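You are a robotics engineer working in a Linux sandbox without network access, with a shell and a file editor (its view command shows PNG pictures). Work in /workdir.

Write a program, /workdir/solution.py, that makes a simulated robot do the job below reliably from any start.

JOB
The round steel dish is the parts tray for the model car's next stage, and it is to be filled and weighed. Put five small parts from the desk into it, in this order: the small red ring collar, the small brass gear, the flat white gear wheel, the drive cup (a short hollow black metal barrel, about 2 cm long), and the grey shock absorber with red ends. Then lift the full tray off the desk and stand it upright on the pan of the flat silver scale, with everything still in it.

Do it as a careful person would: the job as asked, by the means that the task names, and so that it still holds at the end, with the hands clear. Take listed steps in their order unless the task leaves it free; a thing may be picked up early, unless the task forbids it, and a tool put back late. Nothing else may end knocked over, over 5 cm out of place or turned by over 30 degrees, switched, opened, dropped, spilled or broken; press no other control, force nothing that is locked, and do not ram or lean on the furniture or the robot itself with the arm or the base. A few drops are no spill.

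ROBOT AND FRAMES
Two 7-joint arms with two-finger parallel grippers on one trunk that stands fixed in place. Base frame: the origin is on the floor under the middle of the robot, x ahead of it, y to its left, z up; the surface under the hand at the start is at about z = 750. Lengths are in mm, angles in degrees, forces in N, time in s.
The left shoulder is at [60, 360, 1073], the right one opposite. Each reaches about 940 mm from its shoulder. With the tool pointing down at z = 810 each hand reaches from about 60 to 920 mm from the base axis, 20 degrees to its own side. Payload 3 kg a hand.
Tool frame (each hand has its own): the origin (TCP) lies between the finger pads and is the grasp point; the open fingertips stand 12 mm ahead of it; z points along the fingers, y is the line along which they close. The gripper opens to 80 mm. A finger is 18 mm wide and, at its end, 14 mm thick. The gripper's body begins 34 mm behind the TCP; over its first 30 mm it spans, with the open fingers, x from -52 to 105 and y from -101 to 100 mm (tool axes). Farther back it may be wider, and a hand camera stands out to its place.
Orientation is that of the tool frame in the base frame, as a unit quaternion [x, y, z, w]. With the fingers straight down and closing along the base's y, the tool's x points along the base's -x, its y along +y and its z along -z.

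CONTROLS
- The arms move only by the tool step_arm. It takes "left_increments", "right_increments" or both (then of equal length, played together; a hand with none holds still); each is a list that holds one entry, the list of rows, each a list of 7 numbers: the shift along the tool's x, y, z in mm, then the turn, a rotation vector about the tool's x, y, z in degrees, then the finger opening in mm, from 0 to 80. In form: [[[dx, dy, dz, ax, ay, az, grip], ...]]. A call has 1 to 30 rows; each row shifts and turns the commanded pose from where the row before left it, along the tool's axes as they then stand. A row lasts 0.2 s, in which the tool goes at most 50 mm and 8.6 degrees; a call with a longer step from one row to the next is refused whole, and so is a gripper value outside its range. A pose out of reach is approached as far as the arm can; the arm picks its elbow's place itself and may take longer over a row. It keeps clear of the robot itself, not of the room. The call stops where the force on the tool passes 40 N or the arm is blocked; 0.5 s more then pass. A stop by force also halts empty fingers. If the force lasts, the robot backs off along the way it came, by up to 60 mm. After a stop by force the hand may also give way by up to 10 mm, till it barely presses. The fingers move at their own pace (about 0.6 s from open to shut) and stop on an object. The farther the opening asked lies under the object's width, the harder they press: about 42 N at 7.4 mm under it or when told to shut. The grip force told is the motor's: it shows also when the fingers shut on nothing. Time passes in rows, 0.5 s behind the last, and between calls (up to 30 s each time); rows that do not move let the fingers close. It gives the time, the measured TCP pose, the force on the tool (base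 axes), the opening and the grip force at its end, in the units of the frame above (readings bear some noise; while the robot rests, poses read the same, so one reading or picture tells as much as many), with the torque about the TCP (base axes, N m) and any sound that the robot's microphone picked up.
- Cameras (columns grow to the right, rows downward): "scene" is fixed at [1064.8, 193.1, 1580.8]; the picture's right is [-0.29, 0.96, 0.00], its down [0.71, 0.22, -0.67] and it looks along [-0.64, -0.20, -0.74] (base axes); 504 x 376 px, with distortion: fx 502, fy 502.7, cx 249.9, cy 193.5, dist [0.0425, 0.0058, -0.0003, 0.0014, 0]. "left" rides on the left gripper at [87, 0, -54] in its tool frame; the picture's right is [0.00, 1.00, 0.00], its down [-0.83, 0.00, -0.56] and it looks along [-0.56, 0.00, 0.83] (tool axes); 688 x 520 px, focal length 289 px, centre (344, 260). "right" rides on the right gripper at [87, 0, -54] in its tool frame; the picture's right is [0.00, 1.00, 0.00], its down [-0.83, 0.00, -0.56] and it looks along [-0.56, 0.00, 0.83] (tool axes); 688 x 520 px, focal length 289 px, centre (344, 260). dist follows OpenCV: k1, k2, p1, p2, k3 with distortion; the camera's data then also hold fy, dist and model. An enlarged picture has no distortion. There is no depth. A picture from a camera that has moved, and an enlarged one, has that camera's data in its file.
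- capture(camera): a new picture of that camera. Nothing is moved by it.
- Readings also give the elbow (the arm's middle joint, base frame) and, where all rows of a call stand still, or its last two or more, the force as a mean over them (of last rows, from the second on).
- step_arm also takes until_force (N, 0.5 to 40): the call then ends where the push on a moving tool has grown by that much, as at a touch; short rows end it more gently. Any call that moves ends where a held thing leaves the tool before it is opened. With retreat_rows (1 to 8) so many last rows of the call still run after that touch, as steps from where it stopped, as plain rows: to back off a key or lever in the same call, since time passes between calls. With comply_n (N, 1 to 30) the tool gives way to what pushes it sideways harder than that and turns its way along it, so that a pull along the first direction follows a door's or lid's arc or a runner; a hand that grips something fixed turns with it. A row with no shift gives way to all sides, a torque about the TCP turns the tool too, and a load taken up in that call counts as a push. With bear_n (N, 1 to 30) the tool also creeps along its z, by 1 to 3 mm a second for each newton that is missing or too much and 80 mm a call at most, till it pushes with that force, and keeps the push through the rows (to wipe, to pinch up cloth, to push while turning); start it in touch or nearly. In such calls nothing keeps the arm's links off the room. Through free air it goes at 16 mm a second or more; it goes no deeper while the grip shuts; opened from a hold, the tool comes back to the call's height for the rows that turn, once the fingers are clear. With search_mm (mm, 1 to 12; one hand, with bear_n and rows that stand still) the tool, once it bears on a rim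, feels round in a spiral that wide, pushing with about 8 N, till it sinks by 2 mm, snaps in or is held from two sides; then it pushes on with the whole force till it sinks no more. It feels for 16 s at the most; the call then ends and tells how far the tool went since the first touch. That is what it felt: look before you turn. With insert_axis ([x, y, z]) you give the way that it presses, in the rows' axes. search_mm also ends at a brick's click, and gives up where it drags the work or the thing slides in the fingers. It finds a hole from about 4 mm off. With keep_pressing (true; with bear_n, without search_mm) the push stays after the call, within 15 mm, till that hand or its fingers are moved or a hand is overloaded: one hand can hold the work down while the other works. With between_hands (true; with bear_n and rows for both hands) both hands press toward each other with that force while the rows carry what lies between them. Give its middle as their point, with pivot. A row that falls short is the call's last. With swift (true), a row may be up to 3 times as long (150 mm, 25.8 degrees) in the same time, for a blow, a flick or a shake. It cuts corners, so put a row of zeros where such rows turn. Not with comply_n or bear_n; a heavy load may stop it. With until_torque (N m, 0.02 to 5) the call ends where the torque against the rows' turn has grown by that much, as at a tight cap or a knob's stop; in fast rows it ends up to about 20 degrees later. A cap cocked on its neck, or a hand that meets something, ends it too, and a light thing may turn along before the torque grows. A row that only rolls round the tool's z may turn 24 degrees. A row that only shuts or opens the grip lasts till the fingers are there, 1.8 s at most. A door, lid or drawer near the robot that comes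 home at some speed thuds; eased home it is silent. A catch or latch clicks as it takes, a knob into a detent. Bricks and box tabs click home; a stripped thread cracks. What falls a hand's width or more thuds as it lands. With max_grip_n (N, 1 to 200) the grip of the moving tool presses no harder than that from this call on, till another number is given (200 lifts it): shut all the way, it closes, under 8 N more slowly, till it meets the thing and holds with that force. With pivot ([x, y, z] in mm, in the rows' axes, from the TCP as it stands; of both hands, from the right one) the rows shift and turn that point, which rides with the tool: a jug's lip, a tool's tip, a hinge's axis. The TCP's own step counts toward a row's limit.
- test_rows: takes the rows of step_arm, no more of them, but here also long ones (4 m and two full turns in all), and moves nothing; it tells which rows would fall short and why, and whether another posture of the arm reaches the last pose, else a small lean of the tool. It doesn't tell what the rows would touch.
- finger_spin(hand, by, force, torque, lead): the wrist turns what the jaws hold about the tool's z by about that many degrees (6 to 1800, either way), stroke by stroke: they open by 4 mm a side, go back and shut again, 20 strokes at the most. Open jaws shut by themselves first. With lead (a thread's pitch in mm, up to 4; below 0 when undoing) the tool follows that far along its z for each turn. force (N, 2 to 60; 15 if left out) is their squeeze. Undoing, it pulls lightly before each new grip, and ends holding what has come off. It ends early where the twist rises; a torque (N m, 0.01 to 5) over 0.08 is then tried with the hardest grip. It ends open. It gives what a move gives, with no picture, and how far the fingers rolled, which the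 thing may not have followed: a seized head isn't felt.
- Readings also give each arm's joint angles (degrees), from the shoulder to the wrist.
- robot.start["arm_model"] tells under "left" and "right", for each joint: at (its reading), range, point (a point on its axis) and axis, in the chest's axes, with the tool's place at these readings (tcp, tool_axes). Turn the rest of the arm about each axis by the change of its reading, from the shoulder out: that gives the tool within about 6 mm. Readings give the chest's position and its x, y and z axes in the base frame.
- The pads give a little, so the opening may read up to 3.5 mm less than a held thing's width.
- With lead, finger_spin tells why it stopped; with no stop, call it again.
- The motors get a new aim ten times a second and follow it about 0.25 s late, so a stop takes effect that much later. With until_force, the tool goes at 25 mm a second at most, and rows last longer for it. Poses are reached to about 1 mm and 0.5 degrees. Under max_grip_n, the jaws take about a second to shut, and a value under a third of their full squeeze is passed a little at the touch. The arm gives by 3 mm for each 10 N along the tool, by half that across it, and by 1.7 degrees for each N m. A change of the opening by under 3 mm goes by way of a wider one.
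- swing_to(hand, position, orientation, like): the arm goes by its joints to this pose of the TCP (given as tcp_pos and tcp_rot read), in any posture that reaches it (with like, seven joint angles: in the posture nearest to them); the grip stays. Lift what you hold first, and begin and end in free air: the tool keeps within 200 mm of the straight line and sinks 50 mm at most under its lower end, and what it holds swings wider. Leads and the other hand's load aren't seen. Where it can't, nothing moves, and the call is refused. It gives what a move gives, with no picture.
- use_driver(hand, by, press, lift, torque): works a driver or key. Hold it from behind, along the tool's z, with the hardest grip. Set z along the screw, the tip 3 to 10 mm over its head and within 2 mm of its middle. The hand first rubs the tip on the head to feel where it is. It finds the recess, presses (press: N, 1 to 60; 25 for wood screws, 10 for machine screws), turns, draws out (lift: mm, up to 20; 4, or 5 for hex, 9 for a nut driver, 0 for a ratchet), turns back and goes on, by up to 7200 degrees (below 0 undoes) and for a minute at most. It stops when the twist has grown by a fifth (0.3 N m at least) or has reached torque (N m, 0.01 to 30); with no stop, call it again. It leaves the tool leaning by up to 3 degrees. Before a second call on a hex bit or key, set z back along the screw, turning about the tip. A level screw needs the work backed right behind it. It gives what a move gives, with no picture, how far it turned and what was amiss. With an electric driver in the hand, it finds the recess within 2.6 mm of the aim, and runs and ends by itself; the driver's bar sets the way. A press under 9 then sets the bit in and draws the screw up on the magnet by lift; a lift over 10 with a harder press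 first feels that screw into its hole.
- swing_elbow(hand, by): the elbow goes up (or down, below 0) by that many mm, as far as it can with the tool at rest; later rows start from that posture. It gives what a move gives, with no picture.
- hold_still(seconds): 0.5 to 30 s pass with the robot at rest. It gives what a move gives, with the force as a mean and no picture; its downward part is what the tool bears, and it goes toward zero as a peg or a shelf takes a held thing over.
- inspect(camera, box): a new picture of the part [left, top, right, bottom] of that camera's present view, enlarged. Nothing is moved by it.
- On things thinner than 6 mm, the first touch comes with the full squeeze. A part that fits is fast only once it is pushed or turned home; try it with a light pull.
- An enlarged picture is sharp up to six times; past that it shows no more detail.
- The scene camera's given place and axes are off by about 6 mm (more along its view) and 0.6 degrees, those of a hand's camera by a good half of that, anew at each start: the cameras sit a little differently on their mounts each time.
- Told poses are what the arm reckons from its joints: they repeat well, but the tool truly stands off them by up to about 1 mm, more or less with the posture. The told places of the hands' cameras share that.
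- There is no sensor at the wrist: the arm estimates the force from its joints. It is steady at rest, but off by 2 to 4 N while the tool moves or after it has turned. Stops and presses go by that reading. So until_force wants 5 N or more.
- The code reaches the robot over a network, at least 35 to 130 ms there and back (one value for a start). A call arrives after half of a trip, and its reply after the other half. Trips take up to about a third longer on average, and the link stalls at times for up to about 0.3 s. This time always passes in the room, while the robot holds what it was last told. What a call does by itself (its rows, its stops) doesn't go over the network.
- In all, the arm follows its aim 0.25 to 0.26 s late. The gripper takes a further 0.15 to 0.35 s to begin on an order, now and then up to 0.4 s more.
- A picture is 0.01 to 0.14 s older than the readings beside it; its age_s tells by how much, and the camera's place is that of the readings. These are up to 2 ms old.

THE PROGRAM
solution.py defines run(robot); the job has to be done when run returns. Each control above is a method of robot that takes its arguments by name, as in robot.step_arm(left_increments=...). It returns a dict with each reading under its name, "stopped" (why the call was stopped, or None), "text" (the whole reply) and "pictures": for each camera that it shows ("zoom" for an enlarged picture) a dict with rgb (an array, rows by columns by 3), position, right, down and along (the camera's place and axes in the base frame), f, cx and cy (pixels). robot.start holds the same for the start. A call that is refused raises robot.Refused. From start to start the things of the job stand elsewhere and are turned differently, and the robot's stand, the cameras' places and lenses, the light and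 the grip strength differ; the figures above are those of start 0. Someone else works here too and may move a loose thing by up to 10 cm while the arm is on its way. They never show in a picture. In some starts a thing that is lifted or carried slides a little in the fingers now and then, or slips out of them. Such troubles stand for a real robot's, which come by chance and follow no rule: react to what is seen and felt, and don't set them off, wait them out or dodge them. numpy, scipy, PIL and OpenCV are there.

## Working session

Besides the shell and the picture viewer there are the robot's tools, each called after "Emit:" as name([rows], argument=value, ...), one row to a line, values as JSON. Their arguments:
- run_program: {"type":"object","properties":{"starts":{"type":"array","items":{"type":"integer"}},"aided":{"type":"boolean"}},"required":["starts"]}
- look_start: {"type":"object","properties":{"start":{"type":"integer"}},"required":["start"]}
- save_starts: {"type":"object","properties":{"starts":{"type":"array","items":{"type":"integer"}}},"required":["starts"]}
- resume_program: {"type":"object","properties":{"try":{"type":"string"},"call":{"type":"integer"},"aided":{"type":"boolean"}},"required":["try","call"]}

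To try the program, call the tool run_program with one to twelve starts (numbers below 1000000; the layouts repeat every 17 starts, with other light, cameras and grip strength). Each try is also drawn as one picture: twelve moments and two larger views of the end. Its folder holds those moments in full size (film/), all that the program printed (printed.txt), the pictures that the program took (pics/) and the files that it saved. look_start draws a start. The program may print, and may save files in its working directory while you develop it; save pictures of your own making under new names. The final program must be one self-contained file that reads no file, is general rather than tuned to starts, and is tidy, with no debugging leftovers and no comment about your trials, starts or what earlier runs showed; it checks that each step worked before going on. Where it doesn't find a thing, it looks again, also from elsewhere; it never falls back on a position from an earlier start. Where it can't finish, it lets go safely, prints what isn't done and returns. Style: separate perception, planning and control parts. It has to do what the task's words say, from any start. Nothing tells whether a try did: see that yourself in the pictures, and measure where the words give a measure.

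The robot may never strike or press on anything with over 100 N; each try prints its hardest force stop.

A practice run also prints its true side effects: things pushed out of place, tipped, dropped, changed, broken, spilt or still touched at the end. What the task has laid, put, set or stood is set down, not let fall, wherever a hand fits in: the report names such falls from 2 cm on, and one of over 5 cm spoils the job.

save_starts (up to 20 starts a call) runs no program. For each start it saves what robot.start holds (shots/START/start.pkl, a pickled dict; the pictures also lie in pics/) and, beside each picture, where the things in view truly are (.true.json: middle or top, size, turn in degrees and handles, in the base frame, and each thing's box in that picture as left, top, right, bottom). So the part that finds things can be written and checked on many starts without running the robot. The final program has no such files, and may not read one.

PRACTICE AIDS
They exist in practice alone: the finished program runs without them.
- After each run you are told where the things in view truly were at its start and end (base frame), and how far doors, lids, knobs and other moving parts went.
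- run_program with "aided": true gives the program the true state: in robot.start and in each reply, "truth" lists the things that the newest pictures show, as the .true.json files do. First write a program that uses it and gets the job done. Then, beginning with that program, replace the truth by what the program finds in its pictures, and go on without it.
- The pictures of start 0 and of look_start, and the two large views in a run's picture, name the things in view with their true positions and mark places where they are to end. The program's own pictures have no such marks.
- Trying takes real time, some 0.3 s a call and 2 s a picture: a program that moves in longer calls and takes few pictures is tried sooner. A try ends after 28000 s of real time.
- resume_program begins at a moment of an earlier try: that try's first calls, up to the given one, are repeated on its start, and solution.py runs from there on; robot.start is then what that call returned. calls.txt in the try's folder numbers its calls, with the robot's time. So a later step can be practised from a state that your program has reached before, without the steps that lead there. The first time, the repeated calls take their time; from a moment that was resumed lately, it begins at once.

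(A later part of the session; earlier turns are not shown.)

```bash
cd /workdir && cat src/1_perception.py
```

```text
# ======================================================================================
# Perception
# ======================================================================================

RIM_RADIUS, RIM_HEIGHT = 49.7, 20.0     # of the dish's visible edge
PAD_THICKNESS, PAD_LENGTH = 8.7, 15.0
MIN_SCORE = {COLLAR: 0.0, PINION: 0.0, WHEEL: 0.0, CUP: 0.0, SHOCK: 0.0, DISH: 0.0, SCALE: 0.0}


def ramp(value, low, high):
    return np.clip((value - low) / (high - low), 0.0, 1.0)


def blur(image, sigma):
    return cv2.GaussianBlur(image, (0, 0), sigma)


def circle(radius, z=0.0, count=36):
    return np.array([heading(angle) * radius + UP * z
                     for angle in np.arange(count) * 360 / count])


def peaks(image, spacing, least, count):
    """Columns and rows of the highest local maxima."""
    tops = (image >= cv2.dilate(image, np.ones((spacing, spacing)))) & (image > least)
    rows, columns = np.nonzero(tops)
    chosen = []
    for index in np.argsort(-image[rows, columns])[:50 * count]:
        pixel = np.array([columns[index], rows[index]], float)
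        if all(np.abs(pixel - other).max() > spacing / 2 for other in chosen):
            chosen.append(pixel)
    return chosen[:count]


def climb(score, start, steps):
    """The nearby maximum of a function, and its value."""
    start = np.asarray(start, float)
    simplex = np.vstack([start, start + np.diag(steps)])
    result = optimize.minimize(lambda x: -score(x), start, method="Nelder-Mead", options={
        "initial_simplex": simplex, "xatol": 0.05, "fatol": 1e-3, "maxfev": 80 * len(start)})
    return result.x, -float(result.fun)


class View:
    """A hand camera's picture.

    mount holds the camera's error on the gripper: a shift and a turn in the tool's axes.
    """

    def __init__(self, picture, tool, opening, mount=(0.0,) * 6):
        self.picture, self.tool, self.opening = picture, tool, opening
        self.rgb = np.ascontiguousarray(picture["rgb"])
        self.focal = picture["f"]
        self.middle = np.array([picture["cx"], picture["cy"]]) - 0.5
        self.position = picture["position"] + tool.rotation.apply(mount[:3])
        turn = Rotation.from_rotvec(tool.rotation.apply(mount[3:]), degrees=True)
        self.axes = turn.apply([picture[key] for key in ("right", "down", "along")])

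    def project(self, points):
        seen = (points - self.position) @ self.axes.T
        return self.middle + self.focal * seen[..., :2] / np.maximum(seen[..., 2:], 1.0)

    def unhidden(self):
        """A mask of the picture without the hand's own fingers and body."""
        mask = np.ones(self.rgb.shape[:2], np.uint8)
        inner = self.opening / 2 - 1.5
        pieces = [[(y, z) for y in (-130, 130) for z in (-27, -45)]]
        for side in (-1, 1):
            pieces.append([(side * (inner + y), z) for y in (0, 17) for z in (TIP + 1.5, -4)])
            pieces.append([(side * (inner + y), z)
                           for y, z in ((6, -2), (17, 0), (29, -18), (29, -34), (6, -34))])
        for piece in pieces:
            corners = self.tool.apply([(x, y, z) for x in (-11, 11) for y, z in piece])
            cv2.fillConvexPoly(mask, cv2.convexHull(self.project(corners).astype(np.int32)), 0)
        return mask


def measure_mount(view):
    """The camera's error on its mount, from where it sees the dark pads, or None."""
    light = blur(np.sqrt(view.rgb.astype(np.float32).mean(axis=2)), 0.7)
    steps = np.arange(-26, 26.1, 1.0)
    shifts = np.stack(np.meshgrid(steps, steps), axis=-1).reshape(-1, 1, 2)
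    share = np.linspace(0.12, 0.88, 12)[:, None]
    corners, pixels = [], []
    for side in (-1, 1):
        face, back, root = FINGER_HALF_WIDTH, view.opening / 2 + PAD_THICKNESS, TIP - PAD_LENGTH
        # Each edge of the pad: its two ends, and the way out of the pad.
        edges = np.array([[(face, back, root), (face, back, TIP), (0, 1, 0)],
                          [(face, back, TIP), (face, view.opening / 2, TIP), (0, 0, 1)],
                          [(face, back - 0.9, root), (-face, back - 0.9, root), (0, 0.7, -0.7)]])
        edges = edges * [1, side, 1]
        line = np.vstack([a + share * (b - a) for a, b, _ in edges])
        out = 0.5 * np.repeat(edges[:, 2], len(share), axis=0)
        outside, inside = (view.project(view.tool.apply(line + way)) for way in (out, -out))

        def contrast(shift):
            pale, dark = (ndimage.map_coordinates(light, (spots + shift).T[::-1], order=1)
                          for spots in (outside, inside))
            return np.tanh((pale - dark) / 3).mean(axis=0)

        shift, score = climb(contrast, shifts[np.argmax(contrast(shifts)), 0], [0.5, 0.5])
        if score < 0.5:
            return None
        corners.append(view.tool.apply(line.mean(axis=0)))
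        pixels.append(view.project(corners[-1]) + shift)

    def misfit(mount):
        seen = View(view.picture, view.tool, view.opening, mount).project(np.array(corners))
        return np.r_[(seen - pixels).ravel() / 0.2, mount[:3] / 2.5, mount[3:] / 0.3]

    return optimize.least_squares(misfit, np.zeros(6)).x


class TopView:
    """A square of a level plane as a view shows it: columns along x, rows along y."""

    def __init__(self, view, centre, reach, pitch):
        self.camera, self.pitch = view.position, pitch
        self.origin = np.asarray(centre, float) - [reach, reach, 0]
        span = np.arange(int(2 * reach / pitch) + 1)
        source = view.project(self.place(np.stack(np.meshgrid(span, span), axis=-1)))
        source = np.clip(source, -10, 10000).astype(np.float32)
        shrink = np.linalg.norm(view.project(centre + view.axes[0] * pitch) - view.project(centre))
        smooth = blur(view.rgb.astype(np.float32), np.clip(0.4 * shrink, 0.3, 2.0))
        self.rgb = cv2.remap(smooth, source, None, cv2.INTER_LINEAR,
                             borderMode=cv2.BORDER_REPLICATE)
        valid = cv2.remap(view.unhidden(), source, None, cv2.INTER_NEAREST)
        self.valid = cv2.erode(valid, np.ones((5, 5))).astype(np.float32)
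        self._trace_edges()
        self._sort_colours()

    def _trace_edges(self):
        """How much of a sharp edge each pixel is, and which way it runs; shadows are soft."""
        light = np.log(self.rgb + 20)
        detail = blur(light, 0.7) - blur(light, 2.5)
        dx, dy = (cv2.Sobel(detail, -1, *order, scale=1 / 8) for order in ((1, 0), (0, 1)))
        xx, yy, xy = (blur(product.mean(axis=2), 0.8) for product in (dx * dx, dy * dy, dx * dy))
        energy = xx + yy
        grain = np.quantile(energy[self.valid > 0], 0.3) if self.valid.any() else 0.0
        weight = self.valid / (energy + 8 * grain + 0.006 ** 2)
        self.edge_strength = np.sqrt(energy) * self.valid
        self.edges = energy * weight
        self.edge_cos, self.edge_sin = (xx - yy) * weight, 2 * xy * weight

    def _sort_colours(self):
        light = np.log(blur(self.rgb, 0.6) + 6)
        grey = light.mean(axis=2)
        pale = (self.valid > 0) & (grey >= np.median(grey))
        cast = np.median(light[pale], axis=0) if pale.any() else np.zeros(3)
        warm = light[..., 0] - light[..., 1] - np.clip(cast[0] - cast[1], -0.15, 0.15)
        golden = light[..., 1] - light[..., 2] - np.clip(cast[1] - cast[2], -0.2, 0.2)
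        self.red = (ramp(warm, 0.3, 0.6) * ramp(warm - golden, 0.0, 0.2) * self.valid).astype("f4")
        self.brass = (ramp(golden, 0.25, 0.5) * ramp(golden - warm, 0.0, 0.2)
                      * ramp(warm, -0.15, -0.05) * self.valid).astype("f4")
        size = int(26 / self.pitch)
        around = cv2.morphologyEx(blur(grey, 1.5), cv2.MORPH_CLOSE, np.ones((size, size)))
        dark = ramp(around - light.max(axis=2), 0.45, 0.9)
        self.black = (dark * (1 - self.red) * (1 - self.brass) * self.valid).astype("f4")

    def place(self, pixels):
        pixels = np.asarray(pixels, float)
        return self.origin + np.concatenate([pixels * self.pitch, 0 * pixels[..., :1]], axis=-1)

    def pixel(self, points):
        """Where points at any height show."""
        scale = (self.camera[2] - self.origin[2]) / (self.camera[2] - points[..., 2:])
        return (self.camera + (points - self.camera) * scale - self.origin)[..., :2] / self.pitch

    def sample(self, image, points):
        return ndimage.map_coordinates(image, self.pixel(points).T[::-1], order=1).T

    def follows_edges(self, points, tangents):
        """How well the visible part of an outline lies along edges, from 0 to 1."""
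        along = self.pixel(points + tangents) - self.pixel(points)
        normal = 2 * np.arctan2(along[:, 0], -along[:, 1])
        match = (self.sample(self.edge_cos, points) * np.cos(normal)
                 + self.sample(self.edge_sin, points) * np.sin(normal))
        return match.sum() / max(self.sample(self.valid, points).sum(), 0.6 * len(points))

    def outline_votes(self, points, tangents):
        """The same for every place of an outline that lies in the plane."""
        offsets = np.rint(points[:, :2] / self.pitch).astype(int)
        half = np.abs(offsets).max()
        normal = 2 * np.arctan2(tangents[:, 0], -tangents[:, 1])

        def gather(image, weights):
            kernel = np.zeros((2 * half + 1,) * 2, np.float32)
            np.add.at(kernel, (offsets[:, 1] + half, offsets[:, 0] + half), weights)
            return cv2.filter2D(image, -1, kernel, borderType=cv2.BORDER_CONSTANT)

        match = gather(self.edge_cos, np.cos(normal)) + gather(self.edge_sin, np.sin(normal))
        return match / np.maximum(gather(self.valid, 1.0), 0.6 * len(points))


def find_dish(view, centre, reach):
    """The dish within reach of a place, standing at that place's height, or None."""
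    rim, tangents = circle(RIM_RADIUS, RIM_HEIGHT, 120), spin(90).apply(circle(1.0, 0, 120))
    top = TopView(view, centre + UP * RIM_HEIGHT, reach + 55, 1.0)
    best = None
    for pixel in peaks(top.outline_votes(rim, tangents), 15, 0.15, 2):
        foot = top.place(pixel) - UP * RIM_HEIGHT
        fine = TopView(view, top.place(pixel), 62, 0.5)
        shift, score = climb(lambda x: fine.follows_edges(rim + foot + x, tangents)
                             - (x[2] / 20) ** 2, [0, 0, 0], [0.7, 0.7, 2.0])
        if score > (best.score if best else MIN_SCORE[DISH]):
            middle = fine.place(fine.pixel(foot + shift + UP * RIM_HEIGHT))
            best = Thing(DISH, SHAPES[DISH], middle - UP * RIM_HEIGHT, shift[2], score)
    return best


def scale_outline():
    """Points and tangents on the edges of the scale's top, its display and its button."""
    points, tangents = [], []
    for middle, half_length, half_width, corner, step in (
            ((0, 0, 0), 109.5, 84.5, 16, 4), ((-86, 0, 0), 13, 29, 1, 3)):
        for angle in range(0, 360, 90):
            depth, half = (half_length, half_width)[::1 if angle % 180 == 0 else -1]
            for offset in np.arange(corner - half, half - corner, step):
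                points.append(middle + heading(angle) * depth + heading(angle + 90) * offset)
                tangents.append(heading(angle + 90))
    points.extend(circle(8.5, 2.0, 24) + (-86, -55, 0))
    tangents.extend(spin(90).apply(circle(1.0, 0.0, 24)))
    return np.array(points), np.array(tangents)


def find_scale(view, centre, reach):
    """The scale within reach of a place, or None; its yaw points away from the display."""
    points, tangents = scale_outline()
    lift = UP * SHAPES[SCALE].height
    top = TopView(view, at_height(centre, DESK_Z) + lift, reach + 140, 2.5)
    guesses = []
    for yaw in range(0, 360, 4):
        votes = top.outline_votes(spin(yaw).apply(points), spin(yaw).apply(tangents))
        _, score, _, pixel = cv2.minMaxLoc(votes)
        guesses.append((score, *top.place(pixel)[:2], yaw))
    best = None
    for _, *guess in sorted(guesses, reverse=True)[:4]:
        for plan in (top, TopView(view, at_height(guess, DESK_Z) + lift, 150, 1.0)):
            guess, score = climb(lambda x: plan.follows_edges(
                spin(x[2]).apply(points) + at_height(x, DESK_Z) + lift,
                spin(x[2]).apply(tangents)), guess, [plan.pitch] * 3)
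        if score > (best.score if best else MIN_SCORE[SCALE]):
            best = Thing(SCALE, SHAPES[SCALE], at_height(guess, DESK_Z), wrap(guess[2]), score)
    return best


def fit_silhouette(top, colour, foot, solid):
    """The place near foot where a convex solid best fills a patch of colour, and how well."""
    half = int(22 / top.pitch)
    corners = top.pixel(foot + solid) - top.pixel(foot) + half
    filled = np.zeros((2 * half + 1,) * 2, np.uint8)
    middle = corners.mean(axis=0) - half
    hull = cv2.convexHull(np.rint((corners - middle) * 16).astype(np.int32))
    cv2.fillConvexPoly(filled, hull, 1, shift=4)
    away = ndimage.distance_transform_edt(1 - filled) * top.pitch
    inside, around = (np.argwhere(mask)[:, ::-1] - half + middle + top.pixel(foot)
                      for mask in (away == 0, (away > 0.6) & (away < 3)))

    def contrast(shift):
        within, without = (ndimage.map_coordinates(colour, (pixels + shift).T[::-1], order=1)
                           for pixels in (inside, around))
        return within.mean() - without.mean()

    shift, score = climb(contrast, [0, 0], [2, 2])
    seen = ndimage.map_coordinates(top.valid, (around + shift).T[::-1], order=0).mean()
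    return foot + at_height(shift * top.pitch, 0), score - (1 - seen)


def find_barrel(top, name, colour):
    """The best match for a small round part of one colour."""
    shape = SHAPES[name]
    radius = shape.width / 2
    upright = np.vstack([circle(radius), circle(radius, shape.height)])
    postures = [(shape, 0.0, upright)]
    if name == CUP:
        lying = upright[:, ::-1] + [-shape.height / 2, 0, radius]
        postures += [(LYING_CUP, yaw, spin(yaw).apply(lying)) for yaw in range(0, 180, 15)]
    blobs = blur(colour, 3.5 / top.pitch) - blur(colour, 10 / top.pitch)
    found = []
    for pixel in peaks(blobs, int(12 / top.pitch), 0.15, 6):
        for posture, yaw, solid in postures:
            middle = top.place(pixel) + UP * posture.height / 2
            foot = top.place(2 * pixel - top.pixel(middle))
            foot, score = fit_silhouette(top, colour, foot, solid)
            found.append(Thing(name, posture, foot, yaw, score - 0.04 * (posture is LYING_CUP)))
            if score < 0.3 and posture is shape:
                break
    return found


def find_wheel(top):
    """Matches for the white wheel: a plain disc between a toothed rim and a hole."""
    height = SHAPES[WHEEL].height
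    teeth, hole = circle(11.0, height), circle(2.4, height, 12)
    disc = np.vstack([circle(radius, height, 18) for radius in (5.5, 7.5)])
    outside = circle(14.5, height)
    coloured = np.maximum.reduce([top.red, top.brass, top.black])
    busy = blur(np.log(top.edge_strength + 0.004), 0.7 / top.pitch) - np.log(0.004)

    def rate(foot):
        plain = top.sample(busy, foot + disc).mean(axis=-1, keepdims=True)
        rim, eye = (np.tanh(top.sample(busy, foot + ring) - plain).mean(axis=-1)
                    for ring in (teeth, hole))
        return (np.minimum(rim, eye + 0.1) + rim) / 2 - top.sample(coloured, foot + disc).mean(-1)

    def ring_mean(radius):
        half = int(14 / top.pitch)
        kernel = np.zeros((2 * half + 1,) * 2, np.float32)
        cv2.circle(kernel, (half, half), round(radius / top.pitch), 1.0, 2)
        return cv2.filter2D(top.edges, -1, kernel / kernel.sum())

    votes = np.minimum(ring_mean(11.3), ring_mean(2.5)) - ring_mean(6.7)
    found = []
    for pixel in peaks(votes, int(12 / top.pitch), 0.1, 6):
        foot = top.place(2 * pixel - top.pixel(top.place(pixel) + UP * height))
        shift, score = climb(lambda x: rate(foot + at_height(x, 0)), [0, 0], [0.7, 0.7])
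        found.append(Thing(WHEEL, SHAPES[WHEEL], foot + at_height(shift, 0), 0.0, score))
    return found


def find_shock(top):
    """Matches for the shock absorber: a spring between red ends and black eyes."""
    def patch(along, across):
        return np.array([(x, y, 7.0) for x in along for y in across])

    cap_at = 18.0
    marks = [(top.red, patch((16, 18, 20), (-5.5, -3, 0, 3, 5.5))),
             (top.red, patch((-19.5, -18), (-6, -4, 4, 6))),
             (top.black, patch((-27, -25, 25.5, 27.5), (-2, 0, 2))),
             (top.edges * (1 - top.red), patch(range(-12, 11, 2), (-5, -2, 2, 5)))]
    beside = patch((-19.5, -18, 16, 18, 20), (-8.5, 8.5))

    def rate(x):
        turn, foot = spin(x[2]).as_matrix().T, at_height(x, top.origin[2])
        means = [top.sample(image, foot + points @ turn).mean() for image, points in marks]
        return (0.7 * np.mean(means) + 0.3 * min(means)
                - 0.4 * top.sample(top.red, foot + beside @ turn).mean())

    found = []
    for pixel in peaks(blur(top.red, 2.5 / top.pitch), int(10 / top.pitch), 0.3, 6):
        cap = top.place(2 * pixel - top.pixel(top.place(pixel) + UP * 7))
        guesses = [(*(cap - heading(yaw) * cap_at)[:2], yaw) for yaw in range(0, 360, 6)]
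        x, score = climb(rate, max(guesses, key=rate), [1.5, 1.5, 3])
        found.append(Thing(SHOCK, SHAPES[SHOCK], at_height(x, top.origin[2]), wrap(x[2]), score))
    return found


def find_parts(view, centre, reach):
    """The parts within reach of a place that stand at that place's height."""
    top = TopView(view, centre, reach, 0.5)
    matches = [find_shock(top), find_wheel(top), find_barrel(top, COLLAR, top.red),
               find_barrel(top, PINION, top.brass), find_barrel(top, CUP, top.black)]
    return sum(matches, [])


def find_clutter(view, centre, reach): return np.zeros((0, 2))
```

```bash
cd /workdir && cat src/2_planning.py
```

```text
# ======================================================================================
# Planning
# ======================================================================================

RELEASE_GAP = 4.5           # the fingers open by this much to let a part go
RIM_OPENING = 16.0
LEANS = (0, 3, 6, 10, 15, 20, 25)
POINTING_DOWN = Rotation.from_quat([0.0, 1.0, 0.0, 0.0])

# How far over a part's foot the fingertips grip it.
TIP_HEIGHT = {COLLAR: 0.7, PINION: 0.7, WHEEL: 0.7, CUP: 7.5, SHOCK: 1.5}

# Places on the dish's floor that leave room for the fingers at every step, and the
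# direction in which the rim then stays free to be gripped.
LAYOUT = {COLLAR: (4, 15), PINION: (24, 2), WHEEL: (-18, 7), CUP: (19, 19), SHOCK: (1, -15)}
LAYOUT_FREE_SIDE = 120.0


@dataclass(frozen=True, eq=False)
class Grasp:
    """How a thing, as it stands, is to be held."""

    thing: Thing
    pose: Pose
    opening: float
    width: float            # of the thing between the pads
    tip_height: float
    cost: float
    by_ends: bool = False

    @property
    def held_foot(self):
        """The held thing's foot in the tool frame."""
        foot = self.pose.rotation.inv().apply(self.thing.foot - self.pose.position)
        return foot if self.thing.name == DISH else foot * [1, 0, 1]


def tool_down(yaw):
    return spin(yaw) * POINTING_DOWN


def lean_towards(direction, angle):
    """The turn that tips an upright thing's top towards a bearing."""
    return Rotation.from_rotvec(heading(direction + 90) * angle, degrees=True)


def lean_and_yaw(rotation):
    """Split a tool orientation into a lean (rotation vector) applied after a yaw."""
    top = -rotation.apply(UP)
    lean = lean_towards(bearing(top), np.degrees(np.arccos(np.clip(top[2], -1, 1))))
    return lean.as_rotvec(degrees=True), bearing((lean.inv() * rotation).apply([-1, 0, 0]))


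class Reach:
    """What one arm can reach, from the robot's own model of it."""

    STRETCH_MARGIN = 9.0
    ROLL_MARGIN = 22.0

    def __init__(self, start, side):
        model = start["arm_model"][side]
        joints, tcp = np.array(model["point"]), np.array(model["tcp"])
        self.shoulder = start["chest position"] + joints[0] @ np.array(start["chest axes"])
        self.stretch = (np.linalg.norm(joints[3] - joints[0])
                        + np.linalg.norm(joints[4] - joints[3]) - self.STRETCH_MARGIN)
        wrist = np.array(model["tool_axes"]) @ (tcp - joints[4])
        self.wrist_back, self.wrist_aside = wrist[2], np.hypot(*wrist[:2])
        low, high = model["range"][6]
        _, yaw = lean_and_yaw(Rotation.from_quat(start[f"{side}_tcp_rot"]))
        to_middle = np.sign(model["axis"][6][2]) * ((low + high) / 2 - model["at"][6])
        self.roll_middle = wrap(yaw - bearing(tcp - joints[4]) + to_middle)
        self.roll_span = (high - low) / 2 - self.ROLL_MARGIN

    def outward(self, point):
        return bearing(point - self.shoulder)

    def wrist_yaw(self, pose):
        """The tool's yaw, counted so that it is continuous over the wrist's range."""
        middle = self.outward(pose.position) + self.roll_middle
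        return middle + wrap(lean_and_yaw(pose.rotation)[1] - middle)

    def can_roll(self, pose):
        middle = self.outward(pose.position) + self.roll_middle
        return abs(self.wrist_yaw(pose) - middle) <= self.roll_span

    def can_stretch(self, positions, rotation):
        axis = rotation.apply(UP)
        flange = positions - self.wrist_back * axis - self.shoulder
        along = flange @ axis
        aside = np.sqrt(np.maximum(np.sum(flange ** 2, axis=-1) - along ** 2, 0))
        return np.hypot(along, aside - self.wrist_aside) <= self.stretch

    def allows(self, pose):
        return self.can_stretch(pose.position, pose.rotation) and self.can_roll(pose)

    def leaning_back(self, point, angle):
        """The lean that draws the wrist towards the shoulder, to reach farther."""
        return lean_towards(self.outward(point) + 180, angle)

    def least_lean(self, point):
        for angle in LEANS:
            if self.can_stretch(point, self.leaning_back(point, angle) * POINTING_DOWN):
                return angle
        return None


def clearance(points, obstacles):
    """The least clearance of each set of points (the last axis but one) from all obstacles."""
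    least = np.full(points.shape[:-2], 100.0)
    for obstacle in obstacles:
        least = np.minimum(least, obstacle.clearance(points).min(axis=-1))
    return least


def clutter_clearance(points, clutter):
    if not len(clutter):
        return np.full(points.shape[:-2], 100.0)
    return level_distance(points[..., None, :], clutter).min(axis=(-1, -2))


def shortfall(value, wanted):
    return np.maximum(wanted - value, 0.0)


def outline_points(shape):
    """Points round a shape's foot and along its middle, in its own frame."""
    straight = (shape.length - shape.width) / 2
    centres = np.linspace(-straight, straight, 1 + int(np.ceil(straight / 3)))
    return np.array([heading(angle) * shape.width / 2 + [x, 0, 0]
                     for x in centres for angle in range(0, 360, 30)])


def plan_pick(reach, part, obstacles, clutter, near_yaw):
    """The best way for an arm to take a part, or None if it is out of reach."""
    shape = part.shape
    tip_height = min(TIP_HEIGHT[part.name], 1.5 if shape is LYING_CUP else shape.height)
    if shape.is_round:
        ways = [(near_yaw + turn, shape.width, False) for turn in range(0, 360, 15)]
    else:
        ways = [(part.yaw + turn, shape.width, False) for turn in (0, 180)]
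    if part.name == SHOCK:
        ways += [(part.yaw + turn, shape.length, True) for turn in (90, 270)]
    shifts = np.array([(x, y, 0.0) for x in (0, -2, 2) for y in (0, -1, 1, -2, 2)])
    best = None
    for lean, (yaw, width, by_ends) in itertools.product(LEANS, ways):
        if best and best.cost < 4 * lean:
            break
        rotation = reach.leaning_back(part.foot, lean) * tool_down(yaw)
        x_axis, y_axis, z_axis = rotation.as_matrix().T
        # A leaning tool grips with the lower corner of its pads.
        middle = part.foot + UP * shape.height / 2 + x_axis * np.clip(14 * x_axis[2], -5, 5)
        for gap in (8.0, 5.0, 3.0):
            opening = width + 2 * gap
            fingers = rotation.apply(finger_points(opening))
            tcp_z = part.foot[2] + tip_height - fingers[:, 2].min()
            pose = Pose(middle + z_axis * (tcp_z - middle[2]) / z_axis[2], rotation)
            uneven = abs(y_axis[2]) * (opening + FINGER_THICKNESS)
            if uneven > 2.0 or not reach.allows(pose):
                continue
            positions = pose.apply(shifts)
            points = positions[:, None] + np.vstack([fingers, rotation.apply(BODY_POINTS)])
            room = clearance(points, obstacles)
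            tips = positions[:, None] + fingers[finger_points(opening)[:, 2] == TIP]
            slack = gap - np.abs(shifts[:, 1])
            costs = (4 * shortfall(room, 6) ** 2 + shortfall(room, 15)
                     + shortfall(clutter_clearance(tips, clutter), 6) ** 2
                     + 2 * shortfall(slack, 6) ** 2 + 3 * np.abs(shifts).sum(axis=1)
                     + 4 * lean + 10 * uneven + 100 * by_ends
                     + abs(reach.wrist_yaw(pose) - near_yaw) / 15)
            index = int(np.argmin(costs))
            if best is None or costs[index] < best.cost:
                best = Grasp(part, Pose(positions[index], rotation), opening, width,
                             tip_height, float(costs[index]), by_ends)
    return best


def plan_set_down(reach, grasp, spots, cost_of):
    """The tool pose that sets the held thing on the best of the spots, or None.

    cost_of rates each spot from the points of the thing and of the gripper there.
    """
    into_tool = grasp.pose.rotation.inv() * spin(grasp.thing.yaw)
    thing_points = into_tool.apply(outline_points(grasp.thing.shape))
    gripper_points = np.vstack([finger_points(grasp.width + RELEASE_GAP), BODY_POINTS])
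    gripper_points = gripper_points - grasp.held_foot
    middle = spots.mean(axis=0)
    best, best_cost = None, np.inf
    for lean, turn in itertools.product(LEANS, range(0, 360, 10)):
        lean_cost = 2 * lean + 0.3 * lean ** 2
        if best_cost < lean_cost:
            break
        rotation = reach.leaning_back(middle, lean) * spin(turn) * grasp.pose.rotation
        to_tcp = -rotation.apply(grasp.held_foot)
        pose = Pose(middle + to_tcp, rotation)
        within = spots[reach.can_stretch(spots + to_tcp, rotation)]
        if not len(within) or not reach.can_roll(pose):
            continue
        costs = cost_of(within, within[:, None] + rotation.apply(thing_points),
                        within[:, None] + rotation.apply(gripper_points))
        costs = costs + lean_cost + abs(reach.wrist_yaw(pose) - reach.wrist_yaw(grasp.pose)) / 20
        index = int(np.argmin(costs))
        if costs[index] < best_cost:
            best, best_cost = Pose(within[index] + to_tcp, rotation), costs[index]
    return best


def spots_around(centre, radius, step):
    span = np.arange(-radius, radius + step / 2, step)
    return np.array([centre + (x, y, 0) for x in span for y in span if np.hypot(x, y) <= radius])


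def plan_into_dish(reach, grasp, dish, free_side, obstacles):
    """Where in the dish the held part goes, given what is in and around it."""
    floor = dish.foot + UP * DISH_FLOOR
    wanted = floor + spin(free_side - LAYOUT_FREE_SIDE).apply([*LAYOUT[grasp.thing.name], 0])
    flat = [thing for thing in obstacles if thing.shape.height < 8]
    tall = [thing for thing in obstacles if thing.shape.height >= 8]

    def wall_room(points):
        rise = points[..., 2] - floor[2]
        inside = (DISH_FLOOR_RADIUS + rise * np.tan(np.radians(DISH_SLOPE))
                  - level_distance(points, floor))
        return np.maximum(inside, rise + DISH_FLOOR - dish.shape.height).min(axis=-1)

    def cost_of(spots, part, gripper):
        return (2 * level_distance(spots, wanted)
                + 6 * shortfall(np.minimum(wall_room(part), wall_room(gripper)), 2.5) ** 2
                + 6 * shortfall(clearance(part, obstacles), 3.5) ** 2
                + 6 * shortfall(clearance(gripper, tall), 4) ** 2
                + np.minimum(4 * shortfall(clearance(gripper, flat), 1.5) ** 2, 50))

    return plan_set_down(reach, grasp, spots_around(floor, 28, 2), cost_of)


def plan_onto_desk(reach, grasp, wanted, radius, obstacles, clutter):
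    """A free place on the desk near the wanted one, with room to grip the part anew."""
    def cost_of(spots, part, gripper):
        room = np.minimum(clearance(part, obstacles), clutter_clearance(part, clutter))
        return (level_distance(spots, wanted) + shortfall(room, 32) ** 2
                + 20 * shortfall(clearance(gripper, obstacles), 6) ** 2)

    spots = spots_around(at_height(wanted, DESK_Z), radius, 10)
    return plan_set_down(reach, grasp, spots, cost_of)


def pan_middle(scale):
    return scale.foot + heading(scale.yaw) * PAN_OFFSET + UP * scale.shape.height


def plan_dish_landing(reach, grasp, target):
    """The tool pose that stands the held dish level on the target, or None."""
    side = bearing(grasp.pose.position - grasp.thing.foot)
    lean, _ = lean_and_yaw(grasp.pose.rotation)
    level = rim_pose(replace(grasp.thing, foot=np.zeros(3)), side, DISH_SLOPE,
                     lean_and_yaw(grasp.pose.rotation)[1])
    for turn in sorted(range(-120, 121, 10), key=abs):
        pose = Pose(target + spin(turn).apply(level.position), spin(turn) * level.rotation)
        if reach.allows(pose):
            return pose
    return None


def rim_pose(dish, side, lean, yaw):
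    """The tool pose with the pads on both faces of the dish's wall at a bearing."""
    rotation = lean_towards(side, lean) * tool_down(yaw)
    wall = dish.foot + heading(side) * 47.0 + UP * 15.0
    return Pose(wall - rotation.apply(UP) * 5.5, rotation)


def plan_rim_grasp(reach, dish, target, obstacles):
    """The best pinch on the rim from which an arm also reaches the target, or None."""
    points = np.vstack([finger_points(RIM_OPENING), BODY_POINTS])
    best = None
    for side, lean, turn in itertools.product(range(0, 360, 10), (20, 17, 14), (-90, 90)):
        pose = rim_pose(dish, side, lean, side + turn)
        if not reach.allows(pose):
            continue
        grasp = Grasp(dish, pose, RIM_OPENING, 4.5, 0.0, 0.0)
        landing = plan_dish_landing(reach, grasp, target)
        if landing is None:
            continue
        room = clearance(pose.apply(points), obstacles)
        cost = (4 * shortfall(room, 6) ** 2 + shortfall(room, 12) + 2 * (DISH_SLOPE - lean)
                + abs(reach.wrist_yaw(landing) - reach.wrist_yaw(pose)) / 4
                + abs(wrap(side - reach.outward(dish.foot) - 180)) / 10
                + abs(reach.wrist_yaw(pose) - reach.outward(dish.foot) - reach.roll_middle) / 60)
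        if best is None or cost < best.cost:
            best = replace(grasp, cost=float(cost))
    return best
```

```bash
cd /workdir && cat src/3_control.py
```

```text
# ======================================================================================
# Control
# ======================================================================================

FAST, GENTLE, SLOW = 42.0, 20.0, 4.0        # mm in a row of 0.2 s, at most
TURN_STEP = 8.0
MAX_ROWS = 30
TOUCH_FORCE = 6.0
TRAVEL_Z = DESK_Z + 90      # of the TCP of an empty hand
LOOK_Z = DESK_Z + 70
CARRY_Z = DESK_Z + 30       # of a carried thing's foot: just clear of the rim and the scale
CAMERA_IN_TOOL = np.array([87.0, 0.0, -54.0])


class JobError(Exception):
    """The job cannot be finished."""


class Arm:
    """One arm with its gripper and its camera."""

    def __init__(self, robot, side):
        self.robot, self.side = robot, side
        self.sign = 1 if side == "left" else -1
        self.reach = Reach(robot.start, side)
        self.mount = None
        self._read(robot.start)
        self.opening = self.width
        self.start_view = View(robot.start["pictures"][side], self.pose, self.width, None)
        self.rest = Pose(np.array([400.0, self.sign * 540.0, DESK_Z + 280]),
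                         tool_down(-self.sign * 55))

    def _read(self, reply):
        self.pose = Pose(np.array(reply[f"{self.side}_tcp_pos"], float),
                         Rotation.from_quat(reply[f"{self.side}_tcp_rot"]))
        self.width = float(reply[f"{self.side}_grip_width"])

    def _play(self, rows, **options):
        reply = self.robot.step_arm(**{f"{self.side}_increments": [rows]}, **options)
        self._read(reply)
        return reply["stopped"] is None

    def _path(self, goal, step, eased):
        """Poses on a straight line to the goal, turning within the wrist's range."""
        ends = np.array([[*pose.position, *lean_and_yaw(pose.rotation)[0],
                          self.reach.wrist_yaw(pose)] for pose in (self.pose, goal)])
        change = ends[1] - ends[0]
        turn = np.linalg.norm(change[3:6]) + abs(change[6])
        count = max(np.linalg.norm(change[:3]) / step, turn / TURN_STEP)
        shares = np.linspace(0, 1, 2 + int(1.5 * count + 1 if eased else count))
        if eased:
            shares = shares ** 2 * (3 - 2 * shares)
        return [Pose(way[:3], Rotation.from_rotvec(way[3:6], degrees=True) * tool_down(way[6]))
                for way in ends[0] + shares[:, None] * change]

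    def move(self, goal, step=FAST, **options):
        """Go straight to a pose; False if something stopped the move."""
        path = self._path(goal, step, eased="until_force" not in options)
        rows = [[*map(float, a.rotation.inv().apply(b.position - a.position)),
                 *map(float, (a.rotation.inv() * b.rotation).as_rotvec(degrees=True)),
                 self.opening] for a, b in zip(path, path[1:])]
        return all(self._play(rows[first:first + MAX_ROWS], **options)
                   for first in range(0, len(rows), MAX_ROWS))

    def feel(self, goal):
        """Creep towards a pose; True if the tool touched something on the way."""
        return not self.move(goal, SLOW, until_force=TOUCH_FORCE)

    def is_at(self, pose, tolerance=5.0):
        turn = (self.pose.rotation.inv() * pose.rotation).magnitude()
        return (np.linalg.norm(self.pose.position - pose.position) < tolerance
                and np.degrees(turn) < tolerance)

    def rise(self, z):
        if self.pose.position[2] < z - 3:
            self.move(self.pose.at_height(z), GENTLE)

    def travel(self, goal):
        """Take the empty hand to a pose in free air."""
        if not self.is_at(goal, 2.0):
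            self.rise(min(LOOK_Z, goal.position[2]))
            self.move(goal)
        return self.is_at(goal, 8.0)

    def open(self, opening):
        self.opening = float(np.clip(opening, 0, 80))
        self._play([[0.0] * 6 + [self.opening]])

    def shut(self, force=200):
        self.opening = 0.0
        self._play([[0.0] * 7] * 2, max_grip_n=force)

    def look(self, centre=None, reach=None):
        """A new picture: the whole view, or the part of it around a place, enlarged."""
        if centre is None:
            picture = self.robot.capture(camera=self.side)["pictures"][self.side]
        else:
            corners = centre + np.array([(x, y, z) for x in (-reach, reach)
                                         for y in (-reach, reach) for z in (0, 20)])
            in_tool = self.pose.rotation.inv().apply(corners - self.pose.position)
            pixels = self.start_view.project(self.start_view.tool.apply(in_tool))
            size = np.array(self.start_view.rgb.shape[1::-1])
            low = np.clip(pixels.min(axis=0), 0, size - 80)
            high = np.clip(pixels.max(axis=0), low + 80, size)
            box = [int(value) for value in (*low, *high)]
            picture = self.robot.inspect(camera=self.side, box=box)["pictures"]["zoom"]
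        return View(picture, self.pose, self.width, self.mount)


class Job:
    """Keeps track of where things are, and works through the steps."""

    def __init__(self, robot):
        self.arms = [Arm(robot, "left"), Arm(robot, "right")]
        self.things = {}
        self.free_side = None

    def other(self, arm):
        return self.arms[arm is self.arms[0]]

    def obstacles(self, *but):
        return [thing for thing in self.things.values() if thing.name not in but]

    def is_in_dish(self, name):
        part, dish = self.things.get(name), self.things.get(DISH)
        return bool(part and dish) and level_distance(part.foot, dish.foot) < DISH_FLOOR_RADIUS

    def survey(self):
        for arm, y in zip(self.arms, (300, -230)):
            arm.opening = 80.0
            arm.travel(Pose(np.array([527.0, y, DESK_Z + 326]), tool_down(0)))
        for arm, y in zip(self.arms, (300, -230)):
            view = arm.look()
            found = [find_dish(view, np.array([650, y, DESK_Z]), 400), find_scale(view, np.array([650, y, DESK_Z]), 400)]
            for dx, dy in itertools.product((-110, 110), (-135, 135)):
                centre = np.array([640.0 + dx, y + dy, DESK_Z])
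                found += find_parts(arm.look(centre, 160), centre, 160)
            for thing in found:
                if thing:
                    self.things[thing.name] = thing

    def view_pose(self, arm, point, height, ahead):
        """A pose whose camera sees the point from this height, that far ahead of it."""
        for yaw in (arm.reach.wrist_yaw(arm.pose), arm.reach.outward(point)):
            for back in range(0, 200, 10):
                rotation = tool_down(yaw)
                camera = point + UP * height - heading(yaw) * (ahead + back)
                pose = Pose(camera - rotation.apply(CAMERA_IN_TOOL), rotation)
                if arm.reach.allows(pose):
                    break
            if back <= 20:
                break
        return pose

    def check_dish(self, arm):
        dish = self.things[DISH]
        arm.travel(self.view_pose(arm, dish.foot, 170, 45))
        view = arm.look(dish.foot, 75)
        dish = find_dish(view, dish.foot, 150)
        self.things[DISH] = dish
        for part in find_parts(view, dish.foot + UP * DISH_FLOOR, 55):
            self.things[part.name] = part

    def choose_arm(self, part):
        def cost(arm):
            grasp = plan_pick(arm.reach, part, self.obstacles(part.name), [], arm.reach.outward(part.foot))
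            lean = arm.reach.least_lean(self.things[DISH].foot + UP * 16)
            return (np.inf if grasp is None else grasp.cost + (300 if lean is None else 4 * lean)
                    + level_distance(part.foot, arm.reach.shoulder) / 50 + 3 * arm.is_at(arm.rest))
        return min(self.arms, key=cost)

    def pick(self, arm, name):
        part = self.things[name]
        grasp = plan_pick(arm.reach, part, self.obstacles(name), [], arm.reach.outward(part.foot))
        for _ in range(4):
            if grasp is None:
                return None
            arm.opening = 80.0
            arm.travel(grasp.pose.at_height(LOOK_Z))
            view = arm.look(part.foot, 70)
            for thing in find_parts(view, part.foot, 170):
                self.things[thing.name] = thing
            part = self.things[name]
            grasp = plan_pick(arm.reach, part, self.obstacles(name), find_clutter(view, part.foot, 60), arm.reach.wrist_yaw(arm.pose))
            if grasp and arm.is_at(grasp.pose.at_height(LOOK_Z), 20):
                break
        else:
            return None
        arm.opening = grasp.opening
        arm.move(grasp.pose.at_height(CARRY_Z + TIP), GENTLE)
        arm.feel(grasp.pose.shifted(-UP * (grasp.tip_height + 3)))
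        if arm.pose.position[2] > grasp.pose.position[2] - grasp.tip_height + 2.5:
            return None
        arm.move(arm.pose.shifted(UP * grasp.tip_height), SLOW)
        arm.shut(6 if grasp.by_ends else 200)
        if not grasp.width - (12 if grasp.by_ends else 4) < arm.width < grasp.width + 3:
            arm.open(grasp.opening)
            return None
        return replace(grasp, width=arm.width)

    def carry(self, arm, grasp, goal):
        """Take the held thing over a pose, just clear of the other things; False if lost."""
        z = CARRY_Z - goal.rotation.apply(grasp.held_foot)[2]
        arm.rise(z)
        if arm.width > grasp.width / 2:
            arm.move(goal.at_height(z), GENTLE)
        return arm.width > grasp.width / 2

    def set_down(self, arm, grasp, goal):
        arm.feel(goal.shifted(-UP * 7))
        arm.open(grasp.opening if grasp.by_ends else arm.width + RELEASE_GAP)
        arm.rise(LOOK_Z)

    def transfer(self, name):
        arm = self.choose_arm(self.things[name])
        self.other(arm).travel(self.other(arm).rest)
        grasp = self.pick(arm, name)
        if grasp is None:
            return
        if grasp.by_ends:
            goal = plan_onto_desk(arm.reach, grasp, grasp.thing.foot - heading(arm.reach.outward(grasp.thing.foot)) * 60, 100, self.obstacles(name), [])
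            if self.carry(arm, grasp, goal):
                self.set_down(arm, grasp, goal)
            self.things[name] = replace(grasp.thing, foot=at_height(arm.pose.position, DESK_Z))
            return
        for _ in range(4):
            dish = self.things[DISH]
            goal = plan_into_dish(arm.reach, grasp, dish, self.free_side, self.obstacles(name, DISH))
            if not self.carry(arm, grasp, goal):
                self.things[name] = replace(grasp.thing, foot=at_height(arm.pose.position, DESK_Z))
                break
            view = arm.look(dish.foot, 75)
            self.things[DISH] = find_dish(view, dish.foot, 150)
            shift = self.things[DISH].foot - dish.foot
            if np.linalg.norm(shift) < 5:
                self.set_down(arm, grasp, goal.shifted(shift))
                break
            for part in find_parts(view, self.things[DISH].foot + UP * DISH_FLOOR, 55):
                self.things[part.name] = part
        self.check_dish(arm)

    def weigh(self):
        left, arm = self.arms
        left.travel(left.rest)
        self.check_dish(arm)
        dish, scale = self.things[DISH], self.things[SCALE]
        grasp = plan_rim_grasp(arm.reach, dish, pan_middle(scale), self.obstacles(DISH))
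        back = -grasp.pose.rotation.apply(UP)
        arm.opening = RIM_OPENING
        arm.travel(grasp.pose.shifted(back * 25 + UP * 30))
        view = arm.look(dish.foot, 75)
        seen = find_dish(view, dish.foot, 150)
        self.things[DISH] = seen
        shift = seen.foot - dish.foot
        if np.linalg.norm(shift) > 5:
            return
        grasp = replace(grasp, thing=seen, pose=grasp.pose.shifted(shift))
        arm.move(grasp.pose.shifted(back * 22), GENTLE)
        arm.feel(grasp.pose)
        arm.shut()
        level = plan_dish_landing(arm.reach, grasp, at_height(seen.foot, CARRY_Z))
        arm.move(level, 8)
        goal = plan_dish_landing(arm.reach, grasp, pan_middle(scale))
        if arm.width > 2:
            arm.move(goal.at_height(level.position[2]), 14)
        find_scale(arm.look(), scale.foot, 200)
        self.things[SCALE] = scale = find_scale(left.look(scale.foot, 200), scale.foot, 200)
        goal = plan_dish_landing(arm.reach, grasp, pan_middle(scale))
        if arm.width > 2:
            arm.move(goal.at_height(level.position[2]), 14)
            arm.feel(goal.shifted(-UP * 4))
        arm.open(RIM_OPENING)
        arm.move(arm.pose.shifted(-arm.pose.rotation.apply(UP) * 30), 10)
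        self.things[DISH] = replace(seen, foot=at_height(arm.pose.apply(grasp.held_foot), pan_middle(scale)[2]))
        self.check_dish(arm)

    def work(self):
        self.survey()
        grasp = plan_rim_grasp(self.arms[1].reach, self.things[DISH], pan_middle(self.things[SCALE]), [self.things[SCALE]])
        self.free_side = bearing(grasp.pose.position - grasp.thing.foot)
        for _ in range(12):
            name = next((name for name in PARTS if not self.is_in_dish(name)), None)
            if name:
                self.transfer(name)
            elif level_distance(self.things[DISH].foot, pan_middle(self.things[SCALE])) > 20:
                self.weigh()
            else:
                break


def run(robot):
    Job(robot).work()
```

```bash
cd /workdir && for f in dev/patch_log.py dev/patch_truth.py dev/ev.py dev/e1.py dev/e2.py dev/lg dev/mont.py; do echo "#### $f"; cat $f; done
```

```text
#### dev/patch_log.py


# ---- development only: logging ----
import pickle as _pk, time as _time, traceback as _tb
_NAMES={'red collar':COLLAR,'brass pinion':PINION,'spur gear':WHEEL,'drive cup':CUP,'model shock absorber':SHOCK,'steel parts dish':DISH,'parts scale':SCALE}
_LOG=open('log.txt','w',buffering=1); _TRUTH={}; _PICS=[]; _CALLS=[]; _N=[0]
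np.set_printoptions(precision=1,suppress=True)
def _log(*a): print(*a,file=_LOG)
def _note(d):
    for t in d.get('truth',[]):
        if t['name'] in _NAMES:
            n=_NAMES[t['name']]; o=_TRUTH.get(n)
            if o and (np.linalg.norm(np.array(o['centre'])-t['centre'])>1.8 or abs(o['tilt']-t['tilt'])>2): _log('      ~',n,t['centre'],'tilt',t['tilt'],'yaw',t['yaw'],t['foot_top_z'])
            _TRUTH[n]=t
class _Robot:
    def __init__(s,r): s.r=r; s.start=r.start; s.Refused=r.Refused; _note(r.start)
    def __getattr__(s,k):
        def f(**kw):
            _N[0]+=1
            d=getattr(s.r,k)(**kw)
            if k=='step_arm':
                h='left' if 'left_increments' in kw else 'right'
                extra=[l for l in d['text'].split('\n') if not l.startswith(('clock','left','right','chest','stopped','truth'))]
                _log(_N[0],h[0],'t',d['clock'],'n',len(kw[h+'_increments'][0]),d[h+'_tcp_pos'],'yaw %.0f lean %.0f'%(lean_and_yaw(Rotation.from_quat(d[h+'_tcp_rot']))[1],np.linalg.norm(lean_and_yaw(Rotation.from_quat(d[h+'_tcp_rot']))[0])),'F',d[h+'_contact_force'],'w',d[h+'_grip_width'],d[h+'_gripper_force'],'feel' if 'until_force' in kw else '',(d['stopped'] or '').replace('the force on the tool changed by as much as was asked','TOUCH').split('; the comm')[0],*extra)
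            _note(d); return d
        return f
_look=Arm.look
def _look2(self,*a,**k):
    v=_look(self,*a,**k); v.index=len(_PICS); p=_LASTPIC[0]
    _PICS.append(dict(side=self.side,call=_N[0],png=cv2.imencode('.png',p['rgb'],[cv2.IMWRITE_PNG_COMPRESSION,1])[1],pic={k:x for k,x in p.items() if k!='rgb'},pos=self.pose.position,quat=self.pose.rotation.as_quat(),width=self.width,truth=dict(_TRUTH)))
    return v
Arm.look=_look2
_LASTPIC=[None]; _vinit=View.__init__
def _vinit2(self,picture,*a,**k): _LASTPIC[0]=picture; self.index=-1; _vinit(self,picture,*a,**k)
View.__init__=_vinit2
def _fmt(r):
    if isinstance(r,Thing): return f"<{r.name} {r.foot} yaw {r.yaw:.0f} h {r.shape.height} s {r.score:.2f}"+(f" up {np.round(r.up,2).tolist()}" if getattr(r,'up',UP)[2]<1 else '')+">"
    if isinstance(r,Grasp): return f"<grasp {r.pose.position} open {r.opening} w {r.width} cost {r.cost:.0f} ends {r.by_ends}>"
    if isinstance(r,Pose): return f"<pose {r.position}>"
    if isinstance(r,View): return f"pic{r.index}"
    if isinstance(r,Arm): return r.side
    if isinstance(r,dict): return _fmt(list(r.values()))
    if isinstance(r,(list,tuple)): return '['+' '.join(map(_fmt,r))+']'
    if isinstance(r,np.ndarray) and r.size>6: return f'array{r.shape}'
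    if isinstance(r,(Job,Reach)): return ''
    return str(r)
def _trace(name,f,args=True,before=False):
    def g(*a,**k):
        if before: _log('>>',name,*map(_fmt,a))
        t=_time.process_time(); r=f(*a,**k)
        if name.startswith('find_'): _CALLS.append((name,a[0].index,a[1:3]))
        if not before or r is not None: _log('  ',name,*(map(_fmt,a[:3]) if args and not before else ()),'->',_fmt(r),'' if before else '(%.1fs)'%(_time.process_time()-t))
        return r
    return g
def _wrap_all():
    G=globals()
    for n in list(G):
        if n.startswith(('find_','measure_')): G[n]=_trace(n,G[n])
        if n in('plan_pick','plan_into_dish','plan_onto_desk','plan_rim_grasp'): G[n]=_trace(n,G[n],False)
    for n in ('survey','transfer','pick','weigh','check_dish','set_down','search','relay','move_dish','look_for'):
        if hasattr(Job,n): setattr(Job,n,_trace(n,getattr(Job,n),before=True))
_run=run
def run(robot):
    _wrap_all()
    try: _run(_Robot(robot))
    except Exception:
        _log(_tb.format_exc()); raise
    finally:
        _pk.dump(dict(pics=_PICS,calls=_CALLS),open('data.pkl','wb'))
#### dev/patch_truth.py

def _thing(n):
    t=_TRUTH[n]; foot=at_height(t['centre'],t['foot_top_z'][0]); yaw=0; shape=SHAPES[n]
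    if n==SHOCK: yaw=t['yaw']-90; foot=foot-heading(yaw)*11.5
    if n==SCALE: yaw=t['yaw']+90
    if n==CUP and 45<t['tilt']<135: shape=LYING_CUP
    return Thing(n,shape,foot,yaw)
def _near(n,c,r): return _thing(n) if n in _TRUTH and np.abs(_thing(n).foot-c)[:2].max()<r else None
def find_dish(view,centre,reach): return _near(DISH,centre,1000)
def find_scale(view,centre,reach): return _near(SCALE,centre,1000)
def find_parts(view,centre,reach): return [t for t in (_near(n,centre,reach) for n in PARTS) if t]
#### dev/ev.py
import sys,json,pickle,time,glob,os
exec(''.join(open(f).read() for f in sorted(glob.glob('src/*.py'))))
np.set_printoptions(precision=1,suppress=True,linewidth=200)
sys.path.insert(0,'dev')
from mont import mont
def truth(p,n):
    t=p['truth'].get(n)
    if t is None: return None
    foot=at_height(t['centre'],t['foot_top_z'][0]); yaw=0; shape=SHAPES[n]
    if n==SHOCK: yaw=t['yaw']-90; foot=foot-heading(yaw)*11.5
    if n==SCALE: yaw=t['yaw']+90
    if n==CUP and 45<t['tilt']<135: shape=LYING_CUP
    return Thing(n,shape,foot,yaw)
def mkview(p,mount=(0.,)*6):
    pic=dict(p['pic'],rgb=cv2.imdecode(p['png'],1))
    return View(pic,Pose(p['pos'],Rotation.from_quat(p['quat'])),p['width'],mount)
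def load(run):
    d=pickle.load(open(run+'/data.pkl','rb')); M={}
    for p in d['pics']:
        if M.get(p['side']) is None and p['pic']['f']<290 and p['width']>70: M[p['side']]=measure_mount(mkview(p))
    d['M']=M
    return d
#### dev/e1.py
exec(open('dev/ev.py').read())
A=[]
for s in range(17):
    d=pickle.load(open(f'shots/{s}/start.pkl','rb'))
    run=f'runs/005_start{s}'; M=load(run)['M'] if os.path.exists(run) else {}
    for h in ('left','right'):
        m=measure_mount(View(d['pictures'][h],Pose(np.array(d[h+'_tcp_pos']),Rotation.from_quat(d[h+'_tcp_rot'])),80))
        if M or m is None: print(s,h,m,M.get(h))
        if m is not None: A.append(m)
print(np.mean(A,0),np.std(A,0))
#### dev/e2.py
exec(open('dev/ev.py').read())
from collections import defaultdict
which=sys.argv[1]; S=defaultdict(list); F=defaultdict(list); t0=time.time(); nc=0
for run in sys.argv[2:]:
    d=load(run)
    for nm,i,a in d['calls']:
        if nm!='find_'+which or i<0: continue
        p=d['pics'][i]; v=mkview(p,d['M'][p['side']]); c,reach=a[0],a[1]
        far=v.position[2]>1000
        if which=='parts' and not far: reach=min(reach,75)
        res=globals()[nm](v,c,reach); nc+=1
        res=[res] if isinstance(res,Thing) else (res or [])
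        for n in (PARTS if which=='parts' else [DISH if which=='dish' else SCALE]):
            t=truth(p,n); mine=[r for r in res if r.name==n]; tag=f"{run.split('/')[-1].replace('start','')}:{i}"
            tol=(8 if far else 5) if which=='parts' else 10
            hit=[r for r in mine if t is not None and level_distance(r.foot,t.foot)<tol]
            kind='far' if far else 'desk' if c[2]<752 else 'raised'
            if t is not None and np.abs(t.foot-c)[:2].max()<reach-(0 if which!='parts' else 32 if n==SHOCK else 18) and abs(t.foot[2]-c[2])<3.5:
                pts=v.project(t.foot+spin(t.yaw).apply(outline_points(t.shape))+UP*t.shape.height*.7); u=v.unhidden()
                vis=ndimage.map_coordinates(u,pts.T[::-1],order=0).mean()
                if vis>(0.99 if which=='parts' else .5):
                    b=max(hit,key=lambda r:r.score) if hit else None
                    e=v.tool.rotation.inv().apply(at_height(b.foot-t.foot,0))[:2] if b else [np.nan]*2
                    S[n,kind].append((b.score if b else -1,*e,wrap(b.yaw-t.yaw) if b else np.nan,tag+('L' if b and b.shape!=t.shape else '')))
            for r in mine:
                if r not in hit:
                    near=[m[:9] for m in SHAPES if truth(p,m) is not None and truth(p,m).outline_distance(r.foot)<5]
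                    F[n].append((r.score,tag,near[:1] or r.foot[:2].round().tolist()))
for k in sorted(S):
    a=np.array([x[:4] for x in S[k]]); o=np.argsort(a[:,0])
    print(k,len(a),'med %.2f'%np.median(a[:,0]),'err',np.nanmean(a[:,1:],0),np.nanstd(a[:,1:],0),'max',np.nanmax(np.abs(a[:,1:]),0),'low',[f'{a[j,0]:.2f} {S[k][j][4]}' for j in o[:3]],[x[4] for x in S[k] if x[4][-1]=='L'][:4])
for n in F: print('FALSE',n,[f'{s:.2f} {t} {w}' for s,t,w in sorted(F[n],key=lambda x:-x[0]) if w!=['shock abs'] or os.getenv('ALL')][:6])
print((time.time()-t0)/nc,'s per call')
#### dev/lg
#!/bin/bash
sed 's/ stops so far.*//; s/stopped in row \([0-9]*\) ([a-z]* hand):/@\1/; s/  */ /g' "$@"
#### dev/mont.py
import sys,pickle,cv2,numpy as np
def load(f):
    if f.endswith('.pkl'):
        d=pickle.load(open(f,'rb')); return list(d['reply']['pictures'].values())[0]['rgb'][:,:,::-1].copy()
    return cv2.imread(f)
def mont(ims,cols,W,H,labels=None):
    out=[]
    for i,im in enumerate(ims):
        s=min(W/im.shape[1],H/im.shape[0]); im=cv2.resize(im,(min(W,int(im.shape[1]*s)),min(H,int(im.shape[0]*s))),interpolation=cv2.INTER_AREA if s<1 else cv2.INTER_CUBIC)
        c=np.zeros((H,W,3),np.uint8); c[:im.shape[0],:im.shape[1]]=im
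        if labels: cv2.putText(c,labels[i],(3,14),0,0.45,(255,0,255),1)
        out.append(c)
    while len(out)%cols: out.append(np.zeros((H,W,3),np.uint8))
    return np.vstack([np.hstack(out[i:i+cols]) for i in range(0,len(out),cols)])
if __name__=='__main__':
    o,cols,W,H=sys.argv[1],*map(int,sys.argv[2:5]); fs=sys.argv[5:]
    cv2.imwrite(o,mont([load(f) for f in fs],cols,W,H,[f.split('/')[-1] for f in fs]))
```

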